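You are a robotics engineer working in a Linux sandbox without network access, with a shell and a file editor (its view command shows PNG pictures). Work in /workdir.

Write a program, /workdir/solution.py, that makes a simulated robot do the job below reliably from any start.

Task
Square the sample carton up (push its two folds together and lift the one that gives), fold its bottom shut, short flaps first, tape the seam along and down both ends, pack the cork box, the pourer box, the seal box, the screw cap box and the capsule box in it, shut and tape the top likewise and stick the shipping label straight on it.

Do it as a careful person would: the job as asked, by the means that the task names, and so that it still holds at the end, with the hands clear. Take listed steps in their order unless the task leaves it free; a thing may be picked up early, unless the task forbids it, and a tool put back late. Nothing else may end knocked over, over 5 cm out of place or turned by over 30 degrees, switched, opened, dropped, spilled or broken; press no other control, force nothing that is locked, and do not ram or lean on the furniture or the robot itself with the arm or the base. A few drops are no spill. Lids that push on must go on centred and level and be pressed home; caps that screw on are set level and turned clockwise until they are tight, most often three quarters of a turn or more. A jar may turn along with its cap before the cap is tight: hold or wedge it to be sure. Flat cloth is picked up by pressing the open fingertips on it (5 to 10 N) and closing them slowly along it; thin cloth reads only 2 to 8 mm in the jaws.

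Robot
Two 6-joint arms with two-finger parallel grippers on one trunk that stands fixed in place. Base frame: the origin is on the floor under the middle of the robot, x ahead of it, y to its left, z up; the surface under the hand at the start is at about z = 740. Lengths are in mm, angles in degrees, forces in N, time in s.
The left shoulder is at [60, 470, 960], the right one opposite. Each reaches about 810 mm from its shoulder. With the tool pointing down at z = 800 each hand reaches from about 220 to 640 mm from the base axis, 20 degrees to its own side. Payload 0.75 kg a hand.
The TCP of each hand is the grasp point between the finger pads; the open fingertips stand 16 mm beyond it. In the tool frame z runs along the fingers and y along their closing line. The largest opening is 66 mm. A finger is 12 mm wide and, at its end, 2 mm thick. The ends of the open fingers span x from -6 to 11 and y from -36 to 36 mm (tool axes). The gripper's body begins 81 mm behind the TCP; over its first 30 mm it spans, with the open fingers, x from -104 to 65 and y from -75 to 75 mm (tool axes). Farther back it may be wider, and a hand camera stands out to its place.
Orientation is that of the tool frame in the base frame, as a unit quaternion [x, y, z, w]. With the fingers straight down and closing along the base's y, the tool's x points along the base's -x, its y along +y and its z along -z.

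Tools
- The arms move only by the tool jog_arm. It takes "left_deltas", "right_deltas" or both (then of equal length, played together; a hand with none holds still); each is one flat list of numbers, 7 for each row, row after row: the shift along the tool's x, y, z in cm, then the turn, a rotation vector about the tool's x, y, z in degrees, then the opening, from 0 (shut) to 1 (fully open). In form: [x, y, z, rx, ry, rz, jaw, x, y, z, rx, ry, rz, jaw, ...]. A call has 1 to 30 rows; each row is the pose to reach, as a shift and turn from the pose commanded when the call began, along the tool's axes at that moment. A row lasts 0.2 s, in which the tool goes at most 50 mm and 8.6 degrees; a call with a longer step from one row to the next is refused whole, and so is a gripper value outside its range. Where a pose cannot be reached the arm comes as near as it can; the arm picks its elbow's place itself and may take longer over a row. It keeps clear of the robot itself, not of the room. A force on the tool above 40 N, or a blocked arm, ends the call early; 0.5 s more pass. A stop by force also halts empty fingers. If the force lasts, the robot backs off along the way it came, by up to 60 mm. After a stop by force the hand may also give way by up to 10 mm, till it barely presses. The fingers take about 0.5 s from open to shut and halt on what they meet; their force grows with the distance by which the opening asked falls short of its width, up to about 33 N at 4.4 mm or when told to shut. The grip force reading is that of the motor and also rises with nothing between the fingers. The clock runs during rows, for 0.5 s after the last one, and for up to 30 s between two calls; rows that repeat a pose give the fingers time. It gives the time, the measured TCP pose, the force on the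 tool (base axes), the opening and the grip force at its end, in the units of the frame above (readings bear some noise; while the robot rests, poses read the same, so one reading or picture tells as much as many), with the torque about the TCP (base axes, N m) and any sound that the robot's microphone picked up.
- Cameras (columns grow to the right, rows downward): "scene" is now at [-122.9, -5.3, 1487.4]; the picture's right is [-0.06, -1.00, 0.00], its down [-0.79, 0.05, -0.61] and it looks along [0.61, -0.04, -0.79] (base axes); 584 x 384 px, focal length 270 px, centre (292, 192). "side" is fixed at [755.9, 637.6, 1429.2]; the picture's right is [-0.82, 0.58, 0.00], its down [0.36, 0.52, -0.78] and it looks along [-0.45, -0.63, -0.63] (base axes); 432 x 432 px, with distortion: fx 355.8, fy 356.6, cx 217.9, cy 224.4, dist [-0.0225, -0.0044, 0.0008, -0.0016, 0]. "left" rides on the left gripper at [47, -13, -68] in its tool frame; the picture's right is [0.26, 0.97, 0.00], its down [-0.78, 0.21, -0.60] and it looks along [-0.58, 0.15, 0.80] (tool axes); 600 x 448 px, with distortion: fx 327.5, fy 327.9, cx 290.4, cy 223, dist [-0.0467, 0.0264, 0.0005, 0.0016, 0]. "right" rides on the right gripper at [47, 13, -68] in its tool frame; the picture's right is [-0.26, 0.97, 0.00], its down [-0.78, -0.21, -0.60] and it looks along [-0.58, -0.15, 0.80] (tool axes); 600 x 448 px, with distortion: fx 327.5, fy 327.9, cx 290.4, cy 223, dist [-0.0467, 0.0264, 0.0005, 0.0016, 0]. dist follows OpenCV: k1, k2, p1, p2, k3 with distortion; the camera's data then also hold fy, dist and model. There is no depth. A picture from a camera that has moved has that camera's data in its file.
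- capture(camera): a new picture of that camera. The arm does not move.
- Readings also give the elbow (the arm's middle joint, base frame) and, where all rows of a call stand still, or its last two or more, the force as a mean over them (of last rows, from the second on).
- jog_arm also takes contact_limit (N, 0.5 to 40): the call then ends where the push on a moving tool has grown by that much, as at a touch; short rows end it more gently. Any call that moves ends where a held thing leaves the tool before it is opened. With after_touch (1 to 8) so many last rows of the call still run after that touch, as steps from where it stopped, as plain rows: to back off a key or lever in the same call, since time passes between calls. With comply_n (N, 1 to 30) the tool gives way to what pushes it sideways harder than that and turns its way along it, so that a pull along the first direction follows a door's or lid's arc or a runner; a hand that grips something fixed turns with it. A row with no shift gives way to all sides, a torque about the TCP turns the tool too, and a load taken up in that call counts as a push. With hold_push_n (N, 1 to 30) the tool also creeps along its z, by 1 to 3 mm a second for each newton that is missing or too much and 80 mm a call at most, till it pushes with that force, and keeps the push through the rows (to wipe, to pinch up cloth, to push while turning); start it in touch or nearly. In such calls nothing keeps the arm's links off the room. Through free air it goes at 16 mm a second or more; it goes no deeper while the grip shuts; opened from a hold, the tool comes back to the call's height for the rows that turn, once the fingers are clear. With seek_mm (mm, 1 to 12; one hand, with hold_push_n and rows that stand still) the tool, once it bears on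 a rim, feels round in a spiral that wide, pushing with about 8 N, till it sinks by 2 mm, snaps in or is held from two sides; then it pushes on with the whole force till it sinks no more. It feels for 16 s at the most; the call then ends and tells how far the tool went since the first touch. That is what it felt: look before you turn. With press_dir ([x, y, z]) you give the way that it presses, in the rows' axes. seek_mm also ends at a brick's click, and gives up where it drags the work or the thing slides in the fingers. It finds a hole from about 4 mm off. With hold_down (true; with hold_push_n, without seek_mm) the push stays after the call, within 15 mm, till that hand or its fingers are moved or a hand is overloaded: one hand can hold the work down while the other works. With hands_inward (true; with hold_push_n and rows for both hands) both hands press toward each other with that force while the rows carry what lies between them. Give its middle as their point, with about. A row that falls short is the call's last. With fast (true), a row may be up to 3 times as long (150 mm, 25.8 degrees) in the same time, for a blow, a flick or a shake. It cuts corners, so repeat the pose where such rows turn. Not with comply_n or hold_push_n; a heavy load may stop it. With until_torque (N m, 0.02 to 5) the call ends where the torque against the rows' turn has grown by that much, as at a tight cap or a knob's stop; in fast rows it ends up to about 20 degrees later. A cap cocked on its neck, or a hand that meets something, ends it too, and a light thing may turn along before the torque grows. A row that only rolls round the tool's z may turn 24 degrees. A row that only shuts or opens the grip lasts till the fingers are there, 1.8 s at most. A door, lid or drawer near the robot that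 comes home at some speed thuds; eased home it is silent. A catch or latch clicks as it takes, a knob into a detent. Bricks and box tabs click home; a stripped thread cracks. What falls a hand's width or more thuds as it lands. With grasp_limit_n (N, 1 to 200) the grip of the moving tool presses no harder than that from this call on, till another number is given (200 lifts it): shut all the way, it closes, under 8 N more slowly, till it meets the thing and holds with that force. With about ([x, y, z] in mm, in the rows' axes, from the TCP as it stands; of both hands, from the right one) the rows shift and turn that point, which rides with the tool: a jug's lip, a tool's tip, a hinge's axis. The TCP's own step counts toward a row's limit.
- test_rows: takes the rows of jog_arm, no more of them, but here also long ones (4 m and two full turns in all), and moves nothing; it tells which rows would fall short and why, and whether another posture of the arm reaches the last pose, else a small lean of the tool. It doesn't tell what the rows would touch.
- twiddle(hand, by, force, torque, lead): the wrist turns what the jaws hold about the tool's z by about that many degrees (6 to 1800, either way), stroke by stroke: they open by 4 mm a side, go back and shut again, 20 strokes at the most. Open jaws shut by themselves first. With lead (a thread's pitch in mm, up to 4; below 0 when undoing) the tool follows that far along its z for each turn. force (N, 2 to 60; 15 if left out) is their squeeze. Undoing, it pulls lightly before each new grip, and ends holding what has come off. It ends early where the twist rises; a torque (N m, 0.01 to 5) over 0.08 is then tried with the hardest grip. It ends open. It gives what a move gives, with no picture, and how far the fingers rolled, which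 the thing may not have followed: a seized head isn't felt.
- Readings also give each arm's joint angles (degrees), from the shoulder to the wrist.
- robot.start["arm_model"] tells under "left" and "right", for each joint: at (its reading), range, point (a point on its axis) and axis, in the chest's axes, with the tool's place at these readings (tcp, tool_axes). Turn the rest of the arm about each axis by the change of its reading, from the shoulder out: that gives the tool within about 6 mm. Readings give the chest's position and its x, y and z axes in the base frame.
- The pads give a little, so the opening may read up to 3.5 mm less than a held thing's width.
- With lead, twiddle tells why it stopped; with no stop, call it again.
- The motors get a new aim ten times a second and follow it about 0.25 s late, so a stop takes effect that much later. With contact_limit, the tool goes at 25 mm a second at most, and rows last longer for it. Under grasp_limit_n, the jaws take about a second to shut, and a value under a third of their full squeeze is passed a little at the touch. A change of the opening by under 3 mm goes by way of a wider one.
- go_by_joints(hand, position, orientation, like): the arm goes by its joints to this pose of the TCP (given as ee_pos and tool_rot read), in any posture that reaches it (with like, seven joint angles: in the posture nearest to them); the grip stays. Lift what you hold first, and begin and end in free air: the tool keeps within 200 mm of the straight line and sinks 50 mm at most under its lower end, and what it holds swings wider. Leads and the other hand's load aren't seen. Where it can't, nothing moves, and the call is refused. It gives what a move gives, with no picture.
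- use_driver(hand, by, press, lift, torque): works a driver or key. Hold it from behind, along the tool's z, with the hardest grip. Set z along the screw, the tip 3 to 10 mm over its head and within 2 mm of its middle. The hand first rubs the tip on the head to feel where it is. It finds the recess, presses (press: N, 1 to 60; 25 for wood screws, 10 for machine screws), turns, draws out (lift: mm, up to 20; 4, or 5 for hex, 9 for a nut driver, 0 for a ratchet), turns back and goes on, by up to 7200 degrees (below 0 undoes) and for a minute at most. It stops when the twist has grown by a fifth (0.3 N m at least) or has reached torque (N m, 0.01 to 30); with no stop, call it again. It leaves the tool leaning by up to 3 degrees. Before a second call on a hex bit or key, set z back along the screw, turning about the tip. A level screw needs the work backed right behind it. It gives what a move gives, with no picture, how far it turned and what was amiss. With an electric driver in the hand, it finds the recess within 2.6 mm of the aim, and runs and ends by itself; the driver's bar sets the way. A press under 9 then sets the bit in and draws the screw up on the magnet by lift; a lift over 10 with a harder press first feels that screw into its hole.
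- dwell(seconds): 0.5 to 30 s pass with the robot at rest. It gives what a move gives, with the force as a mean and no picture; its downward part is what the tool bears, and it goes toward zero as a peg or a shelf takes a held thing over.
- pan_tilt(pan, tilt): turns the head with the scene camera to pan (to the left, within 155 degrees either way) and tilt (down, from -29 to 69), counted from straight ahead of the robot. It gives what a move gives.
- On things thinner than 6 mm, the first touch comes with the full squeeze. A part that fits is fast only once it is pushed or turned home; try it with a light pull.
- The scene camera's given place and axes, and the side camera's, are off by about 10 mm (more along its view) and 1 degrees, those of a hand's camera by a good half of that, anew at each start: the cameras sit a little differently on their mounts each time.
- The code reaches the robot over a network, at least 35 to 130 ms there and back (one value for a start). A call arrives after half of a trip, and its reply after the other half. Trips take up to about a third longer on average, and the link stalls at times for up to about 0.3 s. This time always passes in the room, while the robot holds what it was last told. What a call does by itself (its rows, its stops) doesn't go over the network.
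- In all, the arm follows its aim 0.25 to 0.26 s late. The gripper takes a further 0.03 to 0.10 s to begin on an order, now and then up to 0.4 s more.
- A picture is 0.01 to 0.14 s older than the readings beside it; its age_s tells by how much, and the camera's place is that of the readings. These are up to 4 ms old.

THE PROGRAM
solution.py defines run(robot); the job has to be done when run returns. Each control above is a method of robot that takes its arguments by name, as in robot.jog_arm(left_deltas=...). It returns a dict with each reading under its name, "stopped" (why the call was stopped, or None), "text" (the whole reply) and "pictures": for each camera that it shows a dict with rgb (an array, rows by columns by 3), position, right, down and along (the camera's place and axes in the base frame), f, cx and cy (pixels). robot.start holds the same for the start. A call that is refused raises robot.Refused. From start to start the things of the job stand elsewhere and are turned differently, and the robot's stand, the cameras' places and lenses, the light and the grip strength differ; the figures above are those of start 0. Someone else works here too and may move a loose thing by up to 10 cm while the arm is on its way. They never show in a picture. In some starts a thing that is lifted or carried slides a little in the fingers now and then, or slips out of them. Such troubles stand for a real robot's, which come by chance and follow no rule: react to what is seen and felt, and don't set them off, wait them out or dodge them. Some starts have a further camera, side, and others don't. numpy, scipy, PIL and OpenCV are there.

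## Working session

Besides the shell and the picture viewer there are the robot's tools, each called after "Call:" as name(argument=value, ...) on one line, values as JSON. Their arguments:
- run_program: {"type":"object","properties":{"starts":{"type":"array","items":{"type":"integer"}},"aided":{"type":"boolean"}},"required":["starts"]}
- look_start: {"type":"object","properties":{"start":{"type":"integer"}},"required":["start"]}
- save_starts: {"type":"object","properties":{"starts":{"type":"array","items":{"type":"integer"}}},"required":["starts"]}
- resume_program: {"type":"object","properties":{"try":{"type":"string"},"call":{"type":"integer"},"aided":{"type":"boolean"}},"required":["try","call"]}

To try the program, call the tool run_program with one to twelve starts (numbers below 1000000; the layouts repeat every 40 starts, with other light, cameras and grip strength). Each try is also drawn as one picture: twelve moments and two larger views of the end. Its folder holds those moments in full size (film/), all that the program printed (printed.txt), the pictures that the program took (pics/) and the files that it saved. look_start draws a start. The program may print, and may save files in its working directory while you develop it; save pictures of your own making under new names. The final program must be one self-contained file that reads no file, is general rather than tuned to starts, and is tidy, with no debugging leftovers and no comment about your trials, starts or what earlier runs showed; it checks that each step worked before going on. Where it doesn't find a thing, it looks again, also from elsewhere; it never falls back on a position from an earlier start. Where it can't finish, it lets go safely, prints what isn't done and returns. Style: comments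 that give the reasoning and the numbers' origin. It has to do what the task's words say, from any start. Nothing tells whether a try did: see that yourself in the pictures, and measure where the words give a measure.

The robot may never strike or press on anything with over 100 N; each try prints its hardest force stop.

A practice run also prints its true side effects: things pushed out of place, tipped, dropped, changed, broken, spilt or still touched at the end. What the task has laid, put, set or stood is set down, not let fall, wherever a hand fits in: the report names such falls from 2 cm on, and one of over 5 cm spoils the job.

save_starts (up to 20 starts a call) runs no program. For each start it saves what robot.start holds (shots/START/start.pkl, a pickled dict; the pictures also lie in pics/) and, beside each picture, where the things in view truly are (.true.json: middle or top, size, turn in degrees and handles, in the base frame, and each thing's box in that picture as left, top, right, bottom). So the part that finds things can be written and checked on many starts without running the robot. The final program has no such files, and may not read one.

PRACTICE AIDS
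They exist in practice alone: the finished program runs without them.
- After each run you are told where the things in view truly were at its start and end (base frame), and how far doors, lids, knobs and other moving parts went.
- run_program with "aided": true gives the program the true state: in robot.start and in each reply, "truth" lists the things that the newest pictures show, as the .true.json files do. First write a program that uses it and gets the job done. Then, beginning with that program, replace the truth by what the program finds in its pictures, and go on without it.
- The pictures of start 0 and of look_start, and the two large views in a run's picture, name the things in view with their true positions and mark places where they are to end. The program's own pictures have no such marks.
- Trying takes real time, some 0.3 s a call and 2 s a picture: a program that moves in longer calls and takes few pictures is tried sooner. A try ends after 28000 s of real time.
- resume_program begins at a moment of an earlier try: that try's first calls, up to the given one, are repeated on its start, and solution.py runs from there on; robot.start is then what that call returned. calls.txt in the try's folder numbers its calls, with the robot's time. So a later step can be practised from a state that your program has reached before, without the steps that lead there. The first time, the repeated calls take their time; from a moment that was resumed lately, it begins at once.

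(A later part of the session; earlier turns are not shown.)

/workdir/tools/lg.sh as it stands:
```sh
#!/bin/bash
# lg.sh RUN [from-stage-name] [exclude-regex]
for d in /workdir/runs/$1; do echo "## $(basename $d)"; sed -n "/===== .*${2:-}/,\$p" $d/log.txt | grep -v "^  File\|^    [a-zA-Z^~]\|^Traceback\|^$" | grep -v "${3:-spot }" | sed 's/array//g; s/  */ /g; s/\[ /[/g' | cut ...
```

```bash
cd /workdir; W=150 tools/lg.sh 086_start2 close_bottom | sed -n 4,140p
```

```text
356 true c[403, -135, 876] yaw -91.7 tilt 0.1 th 89.8 [0, 0, 0, 0]
358 watch tuck lF[-2,0,-1][6,1,6] rF[0,6,-3][4,-7,3] c[408, -137, 876] yaw -91.6 tilt 0.1 th 89.4 [15, 15, 0, 0]
360 watch tuck lF[-3,2,-1][9,2,1] rF[1,8,-4][6,-10,1] c[409, -136, 876] yaw -91.7 tilt 0.1 th 91.4 [55, 54, 0, 0]
362 watch tuck lF[-3,7,-1][2,-4,1] rF[1,1,-3][0,-1,1] c[406, -136, 876] yaw -91.5 tilt 0.1 th 91.3 [97, 98, 0, 0]
364 watch tuck lF[-3,6,1][1,-5,2] rF[1,1,-1][-1,-1,1] c[406, -136, 876] yaw -91.1 tilt 0.1 th 89.7 [49, 50, 0, 0]
367 v114 carton [408. -133. -91.1 0.2 50.8 51.2 -3.6 -1. ] 81.6
367 true c[406, -136, 876] yaw -91.1 tilt 0.1 th 89.7 [49, 50, 0, 0]
376 v117 carton [407.2 -132.8 -91.7 -0.4 52. 51.9 -1.1 -9.4] 72.6
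376 true c[406, -136, 876] yaw -91.2 tilt 0.1 th 89.7 [49, 50, 0, 0]
378 watch down lF[-3,9,2][-3,-4,-11] rF[1,0,-3][-3,1,-3] c[407, -141, 876] yaw -91.0 tilt 0.1 th 90.0 [111, 92, 0, 0]
382 watch settled lF[1,-3,-4][1,4,-3] rF[0,-1,-2][-2,1,-4] c[406, -139, 876] yaw -91.0 tilt 0.1 th 88.7 [98, 95, 0, 0]
384 watch clamped lF[0,-3,-4][3,4,-2] rF[-1,-1,-2][0,-1,-4] c[407, -139, 876] yaw -93.4 tilt 0.1 th 90.5 [78, 87, 1, 0]
386 watch turned lF[-1,-3,-5][6,5,1] rF[2,2,-5][0,-1,1] c[408, -139, 877] yaw -93.6 tilt 0.2 th 90.6 [88, 89, 48, 50]
389 watch opened lF[-1,-3,-6][8,5,2] rF[1,2,-4][4,-1,9] c[410, -140, 877] yaw -93.1 tilt 0.5 th 90.1 [87, 87, 49, 23]
391 watch 50 lF[-1,-2,-6][6,3,2] rF[-2,2,-5][6,-4,9] c[408, -141, 877] yaw -93.1 tilt 0.1 th 90.1 [87, 87, 49, 41]
393 watch 90 lF[-1,-2,-6][6,4,0] rF[0,1,-10][1,-3,-1] c[409, -141, 876] yaw -92.9 tilt 0.1 th 89.8 [90, 90, 50, 90]
395 watch opened lF[0,-6,-6][7,3,18] rF[0,1,-10][1,-3,-1] c[408, -141, 876] yaw -92.9 tilt 0.2 th 89.8 [90, 90, 24, 90]
397 watch 50 lF[2,-1,-3][-2,0,3] rF[0,1,-10][1,-3,-1] c[409, -141, 876] yaw -93.0 tilt 0.1 th 89.8 [90, 90, 44, 90]
399 watch 90 lF[2,0,-10][-7,-3,-1] rF[0,1,-10][1,-3,-1] c[409, -141, 876] yaw -93.0 tilt 0.0 th 89.8 [90, 90, 89, 90]
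404 v130 carton [407.8 -138.4 -94.3 -0.8 85.9 87.3 49.7 51. ] 56.3
404 true c[410, -141, 876] yaw -92.8 tilt 0.1 th 89.7 [87, 88, 49, 52]
404 v130 carton [412.4 -138.5 -92.5 0.2 52.1 51.4 0.8 13.1] 40.8
404 true c[410, -141, 876] yaw -92.8 tilt 0.1 th 89.7 [87, 88, 49, 52]
404 v130 carton [408.4 -138.1 -94.5 -0.9 86.4 87.3 49.2 18.2] 42.9
404 true c[410, -141, 876] yaw -92.8 tilt 0.1 th 89.7 [87, 88, 49, 52]
404 v130 carton [412.4 -138.4 -92.5 0.2 60.8 59. 23.5 18.3] 31.1
404 true c[410, -141, 876] yaw -92.8 tilt 0.1 th 89.7 [87, 88, 49, 52]
404 v130 carton [412.4 -137.8 -92.6 -0.2 87.3 87.3 23.5 55.3] 50.7
404 true c[410, -141, 876] yaw -92.8 tilt 0.1 th 89.7 [87, 88, 49, 52]
405 v131 carton [410.2 -136.6 -92.9 -0.4 87. 87. 49.2 48. ] 87.4
405 true c[410, -141, 876] yaw -92.8 tilt 0.1 th 89.7 [87, 88, 49, 52]
405 v131 carry the carton (0, (50, 50, 50)) 19.2
405 v131 carry the carton (0, (35, 35, 35)) 23.5
414 v134 carton [410.2 -139.5 -91.7 1.5 87. 87. 49.4 48. ] 79.3
414 true c[410, -141, 876] yaw -92.9 tilt 0.1 th 89.7 [87, 88, 49, 52]
416 watch carrying lF[-5,-3,1][10,-2,6] rF[1,10,-2][2,-3,3] c[412, -143, 877] yaw -91.6 tilt 0.1 th 89.9 [87, 87, 0, 51]
418 watch carrying lF[2,3,2][-4,-10,6] rF[-3,11,-3][1,-10,3] c[373, -222, 885] yaw -51.9 tilt 2.1 th 89.9 [87, 87, 49, 50]
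420 watch carrying lF[3,3,0][-6,-12,12] rF[-4,10,-3][2,-10,3] c[374, -222, 877] yaw -51.6 tilt 0.2 th 89.9 [87, 87, 49, 50]
422 watch carrying lF[-3,8,2][1,-7,4] rF[2,1,-2][-3,0,3] c[373, -218, 876] yaw -51.5 tilt 0.2 th 89.9 [87, 87, 49, 50]
425 v141 carton [374.5 -218.9 -51.2 0.9 87. 87.1 47.5 49.1] 76.0
425 true c[373, -218, 876] yaw -51.5 tilt 0.2 th 89.9 [87, 87, 49, 50]
425 ===== 4 seal t 611.2 cpu 30
430 v143 carton [368.5 -218. -51. 0.9 87. 87. 49. 49.5] 71.6
430 true c[373, -218, 876] yaw -51.5 tilt 0.2 th 89.9 [87, 87, 49, 50]
432 watch pressed lF[2,-3,-10][-4,1,-4] rF[1,1,-2][-1,0,3] c[361, -215, 880] yaw -51.6 tilt 5.0 th 89.9 [90, 90, 87, 90]
435 v146 carton [371. -213.7 -50.2 0.2 90. 90. 89.7 88.3] 89.5
435 true c[361, -214, 880] yaw -51.6 tilt 4.9 th 89.8 [90, 90, 88, 90]
446 v149 gun in hand [41.6 -208.6 11.3 0.3] 60.2
449 watch near 152 -55 lag [-0. -2. -3.] bias [0. 0. 0.] lF[2,-2,-10][-4,1,-5] rF[0,0,-1][2,1,3] c[362, -215, 880] yaw -51.5 tilt 4.9 th 89.5 [90, 0, 
450 REPLY None ['heard: rip']
451 watch wall 136 -40 lag [10. 3. -14.] bias [-0. -2. -2.] lF[2,-3,-10][-5,1,-5] rF[-3,7,-2][-7,6,17] c[361, -214, 880] yaw -51.5 tilt 5.1 th 89.5 [9
453 watch wall 136 -12 lag [12. -1. -3.] bias [-0. 1. -14.] lF[2,-3,-10][-5,1,-5] rF[-3,6,-2][-7,8,17] c[361, -214, 880] yaw -51.4 tilt 5.2 th 89.5 [9
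455 v153 gun in hand [40.8 -208.5 13.1 0.9] 61.7
456 watch over 108 24 lag [-8. -0. 15.] bias [-0. 0. -16.] lF[2,-3,-10][-5,1,-5] rF[-2,3,-1][4,-7,1] c[361, -214, 880] yaw -51.4 tilt 5.2 th 89.5 [90,
457 REPLY None ['heard: rip, rip']
458 v155 gun in hand [39.5 -208.5 15. -0.9] 58.4
459 watch top 80 14 lag [-36. 15. 26.] bias [-6. 0. -4.] lF[2,-3,-10][-5,1,-5] rF[-4,6,-1][12,-44,-23] c[361, -214, 880] yaw -51.4 tilt 5.2 th 89.5 [9
460 REPLY None ['heard: rip']
461 REPLY None ['heard: snap']
468 v158 trouble the tape gun's roller is caught None
473 v159 carton [364. -201.9 -51.8 0.5 90. 90. 89.6 89.8] 100.0
473 true no truth
473 v159 carton [364.3 -202.2 -51.9 0.5 87. 87. 48.2 48.1] 78.8
473 true no truth
479 v162 carton [363.1 -201.3 -51.8 0.5 90. 90. 89. 90.6] 94.5
479 true c[362, -203, 876] yaw -52.3 tilt 0.1 th 89.3 [90, 90, 88, 89]
479 v162 carton [363. -201.3 -51.8 0.5 87.3 86.9 55.9 50.3] 71.5
479 true c[362, -203, 876] yaw -52.3 tilt 0.1 th 89.3 [90, 90, 88, 89]
479 v162 tape seam [0, 0, 0, 0, 0, 0, 0, 0, 0, 0, 0, 0, 0, 0, 0, 0, 0, 0, 0, 0, 0, 3, 18] None
479 v162 tape left end [0, 0, 0, 0, 0, 0, 0, 0, 0] None
479 v162 tape right end [14, 13, 13, 12, 13, 13, 12, 8, 0] None
485 v164 carton [358.3 -202.4 -51.6 0.8 90. 90. 90.5 91.2] 79.8
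485 true c[362, -203, 876] yaw -52.2 tilt 0.2 th 89.3 [90, 90, 88, 89]
486 force {'left': [-2.8, -0.1, 28.8]}
487 watch pressed lF[3,-6,-11][-5,3,-3] rF[0,0,0][0,0,1] c[360, -206, 877] yaw -51.5 tilt 0.5 th 89.2 [90, 90, 90, 90]
490 v167 carton [361.6 -204.6 -50.8 0.7 82.2 90. 89.5 89.2] 77.9
490 true c[360, -205, 877] yaw -51.3 tilt 0.5 th 89.1 [90, 90, 90, 90]
499 force {'left': [-3.7, 3.9, 27.6]}
500 v170 gun in hand [40.6 -207.8 11.4 0.8] 65.0
503 watch near 152 -55 lag [1. -2. -6.] bias [0. 0. 0.] lF[5,-7,-11][-8,3,-4] rF[0,1,-2][1,2,6] c[359, -205, 878] yaw -50.9 tilt 1.7 th 88.6 [90, 0, 9
504 force {'left': [-5.7, 5.8, 29.3]}
504 REPLY None ['heard: rip']
505 watch wall 136 -40 lag [8. 2. -11.] bias [0. -1. -4.] lF[6,-9,-12][-12,3,-5] rF[-3,7,-2][-5,6,16] c[356, -205, 878] yaw -50.8 tilt 2.5 th 88.5 [90
506 force {'left': [-6.5, 5.3, 29.5]}
506 REPLY None ['heard: rip']
507 watch wall 136 -12 lag [9. 1. -6.] bias [0. -0. -13.] lF[6,-9,-12][-13,3,-5] rF[-3,8,-3][-7,6,20] c[355, -206, 878] yaw -50.8 tilt 2.9 th 88.3 [90
508 force {'left': [-4.8, 5.2, 27.1]}
508 REPLY None ['heard: rip']
509 v174 gun in hand [40.6 -207.7 12.1 -0. ] 62.7
510 watch over 108 24 lag [-6. -1. 12.] bias [0. 1. -18.] lF[6,-8,-12][-13,3,-5] rF[-1,4,-4][4,-4,7] c[355, -206, 878] yaw -50.7 tilt 2.8 th 88.1 [90,
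511 force {'left': [-7.3, 6.5, 28.5]}
511 REPLY None ['heard: rip']
512 v176 gun in hand [41.8 -207.8 12.6 -2.2] 60.0
513 watch top 80 14 lag [-35. 23. 27.] bias [-5. 0. -9.] lF[7,-9,-12][-16,2,-6] rF[-3,7,-3][10,-42,-19] c[353, -206, 878] yaw -50.6 tilt 3.3 th 88.0 [
514 REPLY None ['heard: rip']
515 REPLY None ['heard: snap']
522 v179 trouble the tape gun's roller is caught None
527 v180 carton [247.2 -173.8 -90.8 1.3 90. 90. 90. 90.2] 79.7
527 true no truth
527 v180 carton [246.3 -174.4 -90.4 1.1 87. 87. 47.9 48.1] 66.7
527 true no truth
533 v183 carton [248.9 -176.3 -89.7 1.2 90. 90. 90. 90.7] 44.0
533 true c[257, -177, 863] yaw -90.0 tilt 16.9 th 87.7 [90, 90, 90, 90]
533 v183 carton [248.3 -176.6 -89.7 1.2 87. 87. 48. 47.9] 40.9
533 true c[257, -177, 863] yaw -90.0 tilt 16.9 th 87.7 [90, 90, 90, 90]
533 v183 tape seam [0, 0, 0, 0, 0, 0, 0, 0, 0, 0, 0, 0, 0, 0, 0, 0, 0, 1, 11, 14, 0, 5, 17] None
533 v183 tape left end [0, 0, 1, 0, 0, 0, 0, 0, 0] None
533 v183 tape right end [11, 12, 17, 15, 14, 14, 13, 14, 14] None
533 v183 carry the carton (0, (50, 50, 50)) 16.4
533 v183 carry the carton (0, (58, 58, 58)) 0.1
541 v186 carton [260.2 -184.8 -80.9 1. 90. 90. 90.7 89.8] 28.9
541 true c[257, -177, 863] yaw -90.1 tilt 17.0 th 87.7 [90, 90, 90, 90]
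544 v188 carton [258.6 -185. -80.8 1.1 90. 90. 91.1 89.8] 22.3
544 true c[257, -177, 862] yaw -90.1 tilt 16.9 th 87.7 [0, 90, 90, 90]
547 v190 carton [260.2 -184.1 -81.9 0.7 90. 90. 91.3 90. ] 26.4
547 true c[257, -177, 863] yaw -90.0 tilt 16.9 th 87.7 [90, 90, 90, 90]
547 v190 trouble the carton is not standing as it should None
552 v191 carton [247.2 -173.7 -90.5 1.8 90. 90. 90. 90.1] 81.2
552 true no truth
552 v191 carton [246.6 -174. -90.3 1.6 87. 87. 47.9 48.2] 67.9
552 true no truth
558 v194 carton [246.7 -174.4 -89.6 2.4 90. 88.4 90. 94.1] 37.6
558 true c[257, -177, 863] yaw -90.0 tilt 16.9 th 87.7 [90, 90, 89, 89]
558 v194 carton [245.2 -157.8 -88.8 2.3 87. 86.6 49.6 46.9] 30.4
558 true c[257, -177, 863] yaw -90.0 tilt 16.9 th 87.7 [90, 90, 89, 89]
561 v196 carton [246.8 -173.6 -89.6 2.9 90. 89.3 90.1 91.6] 49.3
561 true c[257, -177, 863] yaw -89.9 tilt 16.9 th 87.7 [90, 90, 89, 89]
561 v196 carton [246.4 -163.2 -89.5 3. 87. 88.5 52.1 47.6] 30.8
561 true c[257, -177, 863] yaw -89.9 tilt 16.9 th 87.7 [90, 90, 89, 89]
561 v196 tape seam [0, 0, 0, 0, 0, 0, 0, 0, 0, 0, 0, 0, 0, 0, 0, 0, 0, 6, 8, 12, 1, 2, 15] None
561 v196 tape left end [-1, 0, 0, 2, 0, 0, 1, 1, 0] None
561 v196 tape right end [16, 12, 20, 20, 17, 16, 17, 17, 16] None
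561 v196 carry the carton (0, (50, 50, 50)) 16.3
561 v196 carry the carton (0, (58, 58, 58)) -2.5
 ~~~~~~~~~~~~~~~^^
 ~~~~^^
 ~~~~~~~~~~~^^^^^^^^^^^^^^^^^^^^^^^^^^^^^^^^^^^^^^^^^^^^^^^^^^^^^^^^^^^^^^^^^^^^^^
```

```bash
cd /workdir; for k in 0 5 7 13 24; do echo "#### $k"; grep -h "trouble\|=====\|force 20\|force 14\|heights\|bare\|tape \[" runs/086_start$k/log.txt | sed 's/array//g; s/  */ /g' | cut -c1-170 | grep -v "===== [01]"; done; cat src/square.py
```

```text
#### 0
57 ===== 2 square t 123.8 cpu 7
122 v44 heights ({'left': -0.853690678243697, 'right': -0.9170003412062897}, {'left': ([-123.5, -35.2, 3.3]), 'right': ([294.2, -11.4, 9.6])}) None
125 v44 force 14 {'left': ([-122.6, -34.7, 4.7]), 'right': ([287.2, -8.3, 11.1])} 410.7
126 v44 force 20 {'left': ([-124. , -29.8, 6.4]), 'right': ([285.6, -8.1, 12.7])} 410.2
164 ===== 3 close_bottom t 271.3 cpu 16
243 ===== 4 seal t 387.8 cpu 25
318 ===== 5 turn_over t 514.1 cpu 31
360 ===== 6 fill t 572.5 cpu 36
453 ===== 7 close_top t 717.9 cpu 45
530 ===== 8 seal t 814.4 cpu 55
604 ===== 9 label t 935.9 cpu 61
#### 5
57 ===== 2 square t 133.9 cpu 7
119 v44 heights ({'left': 0.2015642920087659, 'right': 0.2208354124654761}, {'left': ([-123.4, -9.6, 4. ]), 'right': ([293.8, -9.2, 10.3])}) None
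122 v44 force 14 {'left': ([-76.1, -33.6, 10.5]), 'right': ([274.4, -17.1, 14.9])} 350.9
148 v50 heights ({'left': -0.15565174752855437, 'right': 0.5568878999536082}, {'left': ([-123.8, -8.4, 4.1]), 'right': ([293.8, -12.8, 10.6])}) None
151 v50 force 14 {'left': ([-117.9, -6.8, 4.6]), 'right': ([291.6, -12.6, 11.5])} 409.6
152 v50 force 20 {'left': ([-118.6, -3.5, 5.3]), 'right': ([290.8, -13.1, 12.1])} 409.6
189 ===== 3 close_bottom t 307.1 cpu 16
268 ===== 4 seal t 426.1 cpu 24
313 v125 trouble the tape gun's roller is caught None
400 ===== 5 turn_over t 655.1 cpu 34
439 ===== 6 fill t 716.9 cpu 39
523 v212 trouble the screw cap box does not show in the carton None
551 ===== 7 close_top t 917.2 cpu 49
624 ===== 8 seal t 1013.3 cpu 58
665 v275 trouble the tape gun's roller is caught None
719 v296 trouble the tape gun's roller is caught None
825 ===== 9 label t 1356.8 cpu 74
#### 7
54 ===== 2 square t 122.7 cpu 7
113 v44 heights ({'left': 1.4699149087895877, 'right': -0.2500083058673681}, {'left': ([-124.1, -9.3, 5.4]), 'right': ([293.4, -35.4, 10.7])}) None
116 v44 force 14 {'left': ([-120.8, -5.5, 8.2]), 'right': ([289.6, -38.9, 10.9])} 411.8
117 v44 force 20 {'left': ([-119.6, 4.6, 11.3]), 'right': ([289.5, -42.1, 11.7])} 411.8
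154 ===== 3 close_bottom t 254.9 cpu 12
230 ===== 4 seal t 373.7 cpu 22
305 ===== 5 turn_over t 502.2 cpu 28
348 ===== 6 fill t 565.8 cpu 32
447 ===== 7 close_top t 732.4 cpu 40
514 ===== 8 seal t 822.5 cpu 49
585 ===== 9 label t 945.0 cpu 55
#### 13
56 ===== 2 square t 115.4 cpu 7
155 v56 heights ({'left': 1.8597461734785385, 'right': -2.3024091193296954}, {'left': ([-123.8, -10.3, 5.6]), 'right': ([293.9, -9.7, 8.8])}) None
158 v56 force 14 {'left': ([-118.3, -6.1, 9.4]), 'right': ([291. , -13.5, 8.5])} 409.4
159 v56 force 20 {'left': ([-116.1, 1.3, 12.6]), 'right': ([292.3, -15.8, 9.7])} 408.8
196 ===== 3 close_bottom t 299.2 cpu 14
273 ===== 4 seal t 415.9 cpu 24
349 ===== 5 turn_over t 538.9 cpu 30
392 ===== 6 fill t 603.2 cpu 34
497 ===== 7 close_top t 769.9 cpu 44
569 ===== 8 seal t 862.5 cpu 52
642 ===== 9 label t 978.8 cpu 58
#### 24
59 ===== 2 square t 138.2 cpu 7
139 v50 heights ({'left': 0.12658008882187932, 'right': -0.6007463435090585}, {'left': ([-123.7, -9.7, 4.1]), 'right': ([293.8, -34.6, 10.1])}) None
142 v50 force 14 {'left': ([-121. , -3. , 7.4]), 'right': ([287.3, -38.7, 11.5])} 409.9
143 v50 force 20 {'left': ([-119.3, 7.1, 10.9]), 'right': ([287.5, -38.1, 12.3])} 409.3
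181 ===== 3 close_bottom t 290.8 cpu 15
260 ===== 4 seal t 406.3 cpu 24
305 v125 trouble the tape gun's roller is caught None
388 ===== 5 turn_over t 629.4 cpu 34
443 ===== 6 fill t 699.9 cpu 42
548 ===== 7 close_top t 858.9 cpu 51
645 ===== 8 seal t 983.2 cpu 66
716 ===== 9 label t 1099.8 cpu 71
from pack import *

# (angle of the short walls, roll of the carton onto its lower inner fold)
OPENING = [(2, 0), (9, 0), (20, 0), (32, 0), (47, 0), (62, 0), (70, 5), (80, 11), (90, 17), (100, 23), (115, 32), (130, 42),
           (115, 32), (100, 22), (86, 12), (72, 4), (62, 0)]
FOLD_STYLES = [(v, over) for v in (-10, -35) for over in (0, 1)]
SQUEEZE_AT = {"left": 122.0, "right": 138.0}
RAISE_STYLES = {h: [(tilt, roll, pitch, last) for pitch in pitches for tilt in (25, 10, 38, 0) for last in (30, 18, 42) for roll in (180, 0)]
                for h, pitches in (("left", (0,)), ("right", (0, 15, 30)))}

def folds(angle, roll):
    R = ry(np.radians(roll))
    return {"left": [120, 0, HINGE] + R @ [-240, 0, 0], "right": [120, 0, HINGE] + R @ [170 * cosd(angle), 0, 170 * sind(angle)]}

def at_fold(F, h, style, angle=2, roll=0, out=0, up=0):
    """The shut fingers' leading edge at this hand's fold, the hand leaning away from the carton."""
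    v, over = style
    if h == "left":
        R = ry(-np.radians(max(21, angle - roll - 32))) @ aimed(0, 90, 180 * over)
        edge = dict(x=9 if R[0, 0] > 0 else -1.5)
    else:
        R = ry(np.radians(30)) @ aimed(90, 90, 180 * over)
        edge = dict(x=4, y=-2 * np.sign(R[0, 1]))
    return F @ tip_at(folds(angle, roll)[h] + [SIDE[h] * out, v, up], R, **edge)

def fold_way(F, h, style):
    return [at_fold(F, h, style, out=12, up=45), at_fold(F, h, style, out=10)] + [at_fold(F, h, style, *step) for step in OPENING]

def lying_middle(F):
    return F @ pose([0, 0, HINGE + 85], rx(np.pi / 2))

def squeezing(F, h, tilt, roll, pitch, angle, out):
    """The clasp on the lying carton, whose short walls stand at this angle; the left hand's lower tip and the right hand's tips follow their walls."""
    r = SQUEEZE_AT[h] - 33 * (h == "left")
    T = clasp(h, lying_middle(F), tilt, roll, out)
    T = swung(T, T[:3, 3] + 16 * T[:3, 2], F[:3, 1], -SIDE[h] * pitch)
    return shifted(T, F[:3, :3] @ [r * cosd(angle), 0, r * (sind(angle) - 1) + SQUEEZE_AT[h] - 85])

def rising(F, C):
    """The middle of the carton on its way from lying at F to standing as C."""
    a, b, yaw = lying_middle(F), middle(C), heading(F[:3, 0])
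    frames = [a]
    for f, z in zip(np.linspace(0, 1, 11), (150, 168, 174, 176, 176, 176, 174, 170, 166, 160, 152)):
        g = np.clip(1.4 * f - 0.4, 0, 1)
        frames.append(pose([*(a[:2, 3] + g * (b[:2, 3] - a[:2, 3])), TABLE + z], yawed(yaw + g * (C.yaw - yaw)) @ rx(np.pi / 2 * (1 - f))))
    return frames + [b]

def raise_way(F, C, h, style, angle=55):
    tilt, roll, pitch, last = style
    steps = [(angle - 8, 24, 0), (angle - 3, 8, 0)] + list(zip(np.linspace(angle, 90, 5), (0, 0, 0, 0, -1), (0.5, 1.5, 2.5, 4, SQUEEZE)))
    way, frames = [Stop(squeezing(F, h, tilt, roll, pitch, a, out), -SIDE[h] * force * F[:3, 0]) for a, out, force in steps], rising(F, C)
    for M, t in zip(frames[1:], np.linspace(tilt, last, len(frames) - 1)):
        way.append(Stop(M @ inv(frames[0]) @ squeezing(F, h, t, roll, pitch, 90, -1), -SIDE[h] * SQUEEZE * M[:3, 0]))
    return way + [Stop(shifted(way[-1].pose, out * SIDE[h] * C.u), FREE) for out in (3, 31)]

def drag_way(h, start, end, style):
    """The shut fingertips pressed on top of the flat carton while it goes from one place to the other."""
    v, azimuth, pitch, roll = style
    point = [-95, v, 8.5] if h == "left" else [190, v, 13.5]
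    places = [apply(on_table(x), point) for x in np.linspace(start, end, 5)]
    way = [tip_at(p, aimed(heading(p - SHOULDER[h]) + azimuth, pitch, roll)) for p in places]
    return [shifted(way[0], 45 * UP), *way, shifted(way[-1], 45 * UP)]

DRAG_STYLES = [(v, azimuth, pitch, roll) for pitch in (65, 50, 80, 40) for v in (0, -35) for azimuth in (0, -25, 25) for roll in (180, 0)]

class Squarer(Packer):
    def best_fold(self, F, h, room):
        return best_of(FOLD_STYLES, lambda style, floor: self.rate(h, fold_way(F, h, style), hand_points(0, 20), room, floor))

    def best_raise(self, F, h, room, angle=52):
        return best_of(RAISE_STYLES[h], lambda style, floor: self.rate(h, poses_of(raise_way(F, self.folding, h, style, angle)), hand_points(66 * CLASP[h]), room, floor))

    def rate_flat(self, x, floor):
        """The reserve for squaring the carton at this place, and for getting it there."""
        F, now, room = on_table(x), self.where["flat carton"], self.room(["flat carton", *BOXES])
        fixtures = Blocks([block for name in ("gun", "label", "leaflet") for block in self.things[name]])
        apart = [fixtures.distance(skin(bulk("flat carton", y), 30)) for y in np.linspace(now, x, 5)]
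        value = min(apart[-1] - 12, self.inside_table(apply(F, corners((-120, 290), (-50, 50), (0,)))) - 10, 99 if min(apart) > min(apart[0] - 2, 8) else -50)
        tube = skin([(pose([0, 0, 0]), [LENGTH, WIDTH + 4, LONG_WALL + 2 * FLAP])], 40)
        checks = [lambda: min(fixtures.distance(apply(M, tube)) for M in rising(F, self.folding)) - 10]
        checks += [lambda h=h, best=best: best(F, h, room)[0] for best in (self.best_fold, self.best_raise) for h in ("right", "left")]
        return least(value, floor, checks)

    def flat_place(self):
        """The place nearest to where it lies at which the carton can be squared, and the reserve there."""
        now = self.where["flat carton"]
        places = [np.array(x, float) for x in product(range(340, 470, 20), range(-220, -40, 20), range(-100, -69, 10))]
        value, x = best_of([now] + sorted(places, key=lambda x: travel(x, now) + 3 * abs(x[2] - now[2])), self.rate_flat, 10)
        self.note("square the carton", x, value)
        if value < -2:
            raise Stuck("there is no way to square the carton")
        return x, value

    def follow_flat(self, views):
        return self.follow("flat carton", "right", views)

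    def flat_frame(self):
        return on_table(self.where["flat carton"])

    def drag(self, end):
        def plan():
            way, room = lambda h, style: drag_way(h, self.where["flat carton"], end, style), self.room(["flat carton"])
            return {h: way(h, self.choose("drag the carton", DRAG_STYLES, lambda o, floor: self.rate(h, way(h, o), hand_points(0, 20), room, floor))) for h in HANDS}

        ways = self.approach(plan, dict(left=0.0, right=0.0), self.flat_frame, self.follow_flat)
        moves = {h: ways[h][-2][:3, 3] - ways[h][1][:3, 3] for h in HANDS}
        pull = {h: 2.2 * move / max(np.linalg.norm(move), 10) for h, move in moves.items()}
        self.lead("the flat carton", **{h: [ways[h][1], Stop(push=-4 * UP), Stop(push=-4 * UP + pull[h]), *ways[h][2:-1], Stop(push=-4 * UP), Stop(push=FREE), ways[h][-1]]
                                        for h in HANDS}, step=10, deg=4)
        self.put("flat carton", end)
        self.follow_flat(self.glance(*HANDS))

    def tips(self, style):
        """Where the two leading edges are, by the readings."""
        return {h: (self.tcp(h) @ inv(at_fold(np.eye(4), h, style[h])) @ [*folds(2, 0)[h] + [0, style[h][0], 0], 1])[:3] for h in HANDS}

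    def crack_open(self, height):
        """Push the folds together and lift the right one; returns the frame of the carton as it then lies between the fingers, or None if it stays flat."""
        style = {}

        def plan():
            for h in HANDS:
                style[h] = self.best_fold(self.flat_frame(), h, self.room(["flat carton"]))[1]
            return {h: fold_way(self.flat_frame(), h, style[h])[:1] for h in HANDS}

        self.approach(plan, dict(left=0.0, right=0.0), self.flat_frame, self.follow_flat)
        F = self.flat_frame()
        way = lambda h, *step, **kw: at_fold(F, h, style[h], *step, **kw)
        # With the trailing edge on the table, the leading one is 3.8 mm (left) or 2 mm (right) above it: that tells the true heights.
        self.lead("the way to the folds", **{h: way(h, out=12, up=6 - 7.5 * (h == "right")) for h in HANDS}, step=12)
        self.move(**{h: Stop(way(h, out=12, up=-2.5 - 7.5 * (h == "right")), -2 * UP) for h in HANDS}, step=2.5, hold=1)
        error = {h: min(tip[2] - TABLE - (3.8 if h == "left" else 2.0), 3) for h, tip in self.tips(style).items()}
        up = {"left": error["left"] + 0.3, "right": error["right"] + height - 9.6}
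        self.lead("the table", **{h: Stop(way(h, out=11, up=up[h]), FREE) for h in HANDS}, step=6)
        self.lead("the folds", **{h: way(h, out=4, up=up[h]) for h in HANDS}, step=4)
        self.settle(*HANDS, tol=0.45)
        self.note("heights", (error, {h: apply(inv(F), tip).round(1) for h, tip in self.tips(style).items()}))
        squeeze = lambda h, force, angle: Stop(way(h, angle, up=up[h]), force * (-SIDE[h] * F[:3, 0] - 0.15 * (h == "left") * UP))
        span = lambda: np.linalg.norm(np.subtract(*self.tips(style).values()))
        tell = lambda what: self.note(what, {h: apply(inv(F), tip).round(1) for h, tip in self.tips(style).items()}, span())
        for force in (3, 8, 14, 20):
            self.lead("the folds", **{h: squeeze(h, force, 2) for h in HANDS}, step=3)
            tell(f"force {force}")
            flat = span()
            if flat < 401:
                break
        else:
            self.watch("squeezed")
            self.lead("the folds", **{h: [squeeze(h, 20, 9), squeeze(h, 14, 20)] for h in HANDS}, step=5)
            tell("lifted")
            self.watch("lifted")
            if 3.5 < flat - span() < 20:
                return F, style, up
            self.lead("the folds", **{h: squeeze(h, 10, 2) for h in HANDS}, step=10)
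        self.lead("the folds", **{h: [squeeze(h, 0, 2), way(h, out=12), way(h, out=12, up=45)] for h in HANDS}, step=10)

    def open_up(self, height):
        """Open the tube and bend its folds on to 130 degrees, so that they stay about half open by themselves."""
        opened = self.crack_open(height)
        if not opened:
            return
        F, style, up = opened
        self.gape = 55.0
        stops = {h: [] for h in HANDS}
        for h, (angle, roll) in product(HANDS, OPENING[3:]):
            ends = folds(angle, roll)
            force = np.interp(angle, [32, 62], [7, 3]) * SIDE[h] * F[:3, :3] @ unit(ends["left"] - ends["right"])
            stops[h].append(Stop(at_fold(F, h, style[h], angle, roll, out=3, up=up[h]), force))
        for part in (slice(0, 3), slice(3, 6), slice(6, 9), slice(9, 13), slice(13, None)):
            self.lead("the carton", **{h: stops[h][part] for h in HANDS}, step=12, deg=4)
            self.watch("rolling")
        self.lead("the carton", **{h: [Stop(shifted(self.want(h), 18 * SIDE[h] * F[:3, 0]), FREE), shifted(self.want(h), F[:3, :3] @ [45 * SIDE[h], 0, 45])] for h in HANDS}, step=12)
        self.follow_lying(self.glance(*HANDS))

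    def follow_lying(self, views):
        old = self.where["flat carton"]
        fit = self.fit_carton(views, lambda x: lying_blocks(x[0]), [[*old, self.gape + off] for off in (0, -10, 10, -20, 3 - self.gape)], [12])
        if fit.support < 0.5:
            raise Stuck("the carton is not lying as it should")
        self.where["flat carton"], self.gape = fit.x[:3], fit.x[3]
        self.things["flat carton"] = [(self.flat_frame() @ T, size) for T, size in lying_blocks(self.gape)]
        return travel(old, fit.x)

    def stand_up(self):
        """Squeeze the tube square between both hands and turn it bottom up."""
        def plan():
            F, room = self.flat_frame(), self.room(["flat carton"])
            return {h: raise_way(F, self.folding, h, self.best_raise(F, h, room, self.gape)[1], self.gape) for h in HANDS}

        ways = self.approach(plan, CLASP, self.flat_frame, self.follow_lying)
        for part, step in ((slice(0, 7), 8), (slice(7, 12), 16), (slice(12, -3), 16), (slice(-3, -2), 8), (slice(-2, None), 10)):
            self.lead("the carton", **{h: ways[h][part] for h in HANDS}, step=step, deg=5)
            self.watch("raising")
        lying = self.things.pop("flat carton")
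        self.place(self.folding)
        try:
            self.follow_carton(self.glance(*HANDS))
        except Stuck:
            self.carton, self.things["flat carton"] = None, lying
            del self.things["carton"]
            raise
        del self.where["flat carton"]
```

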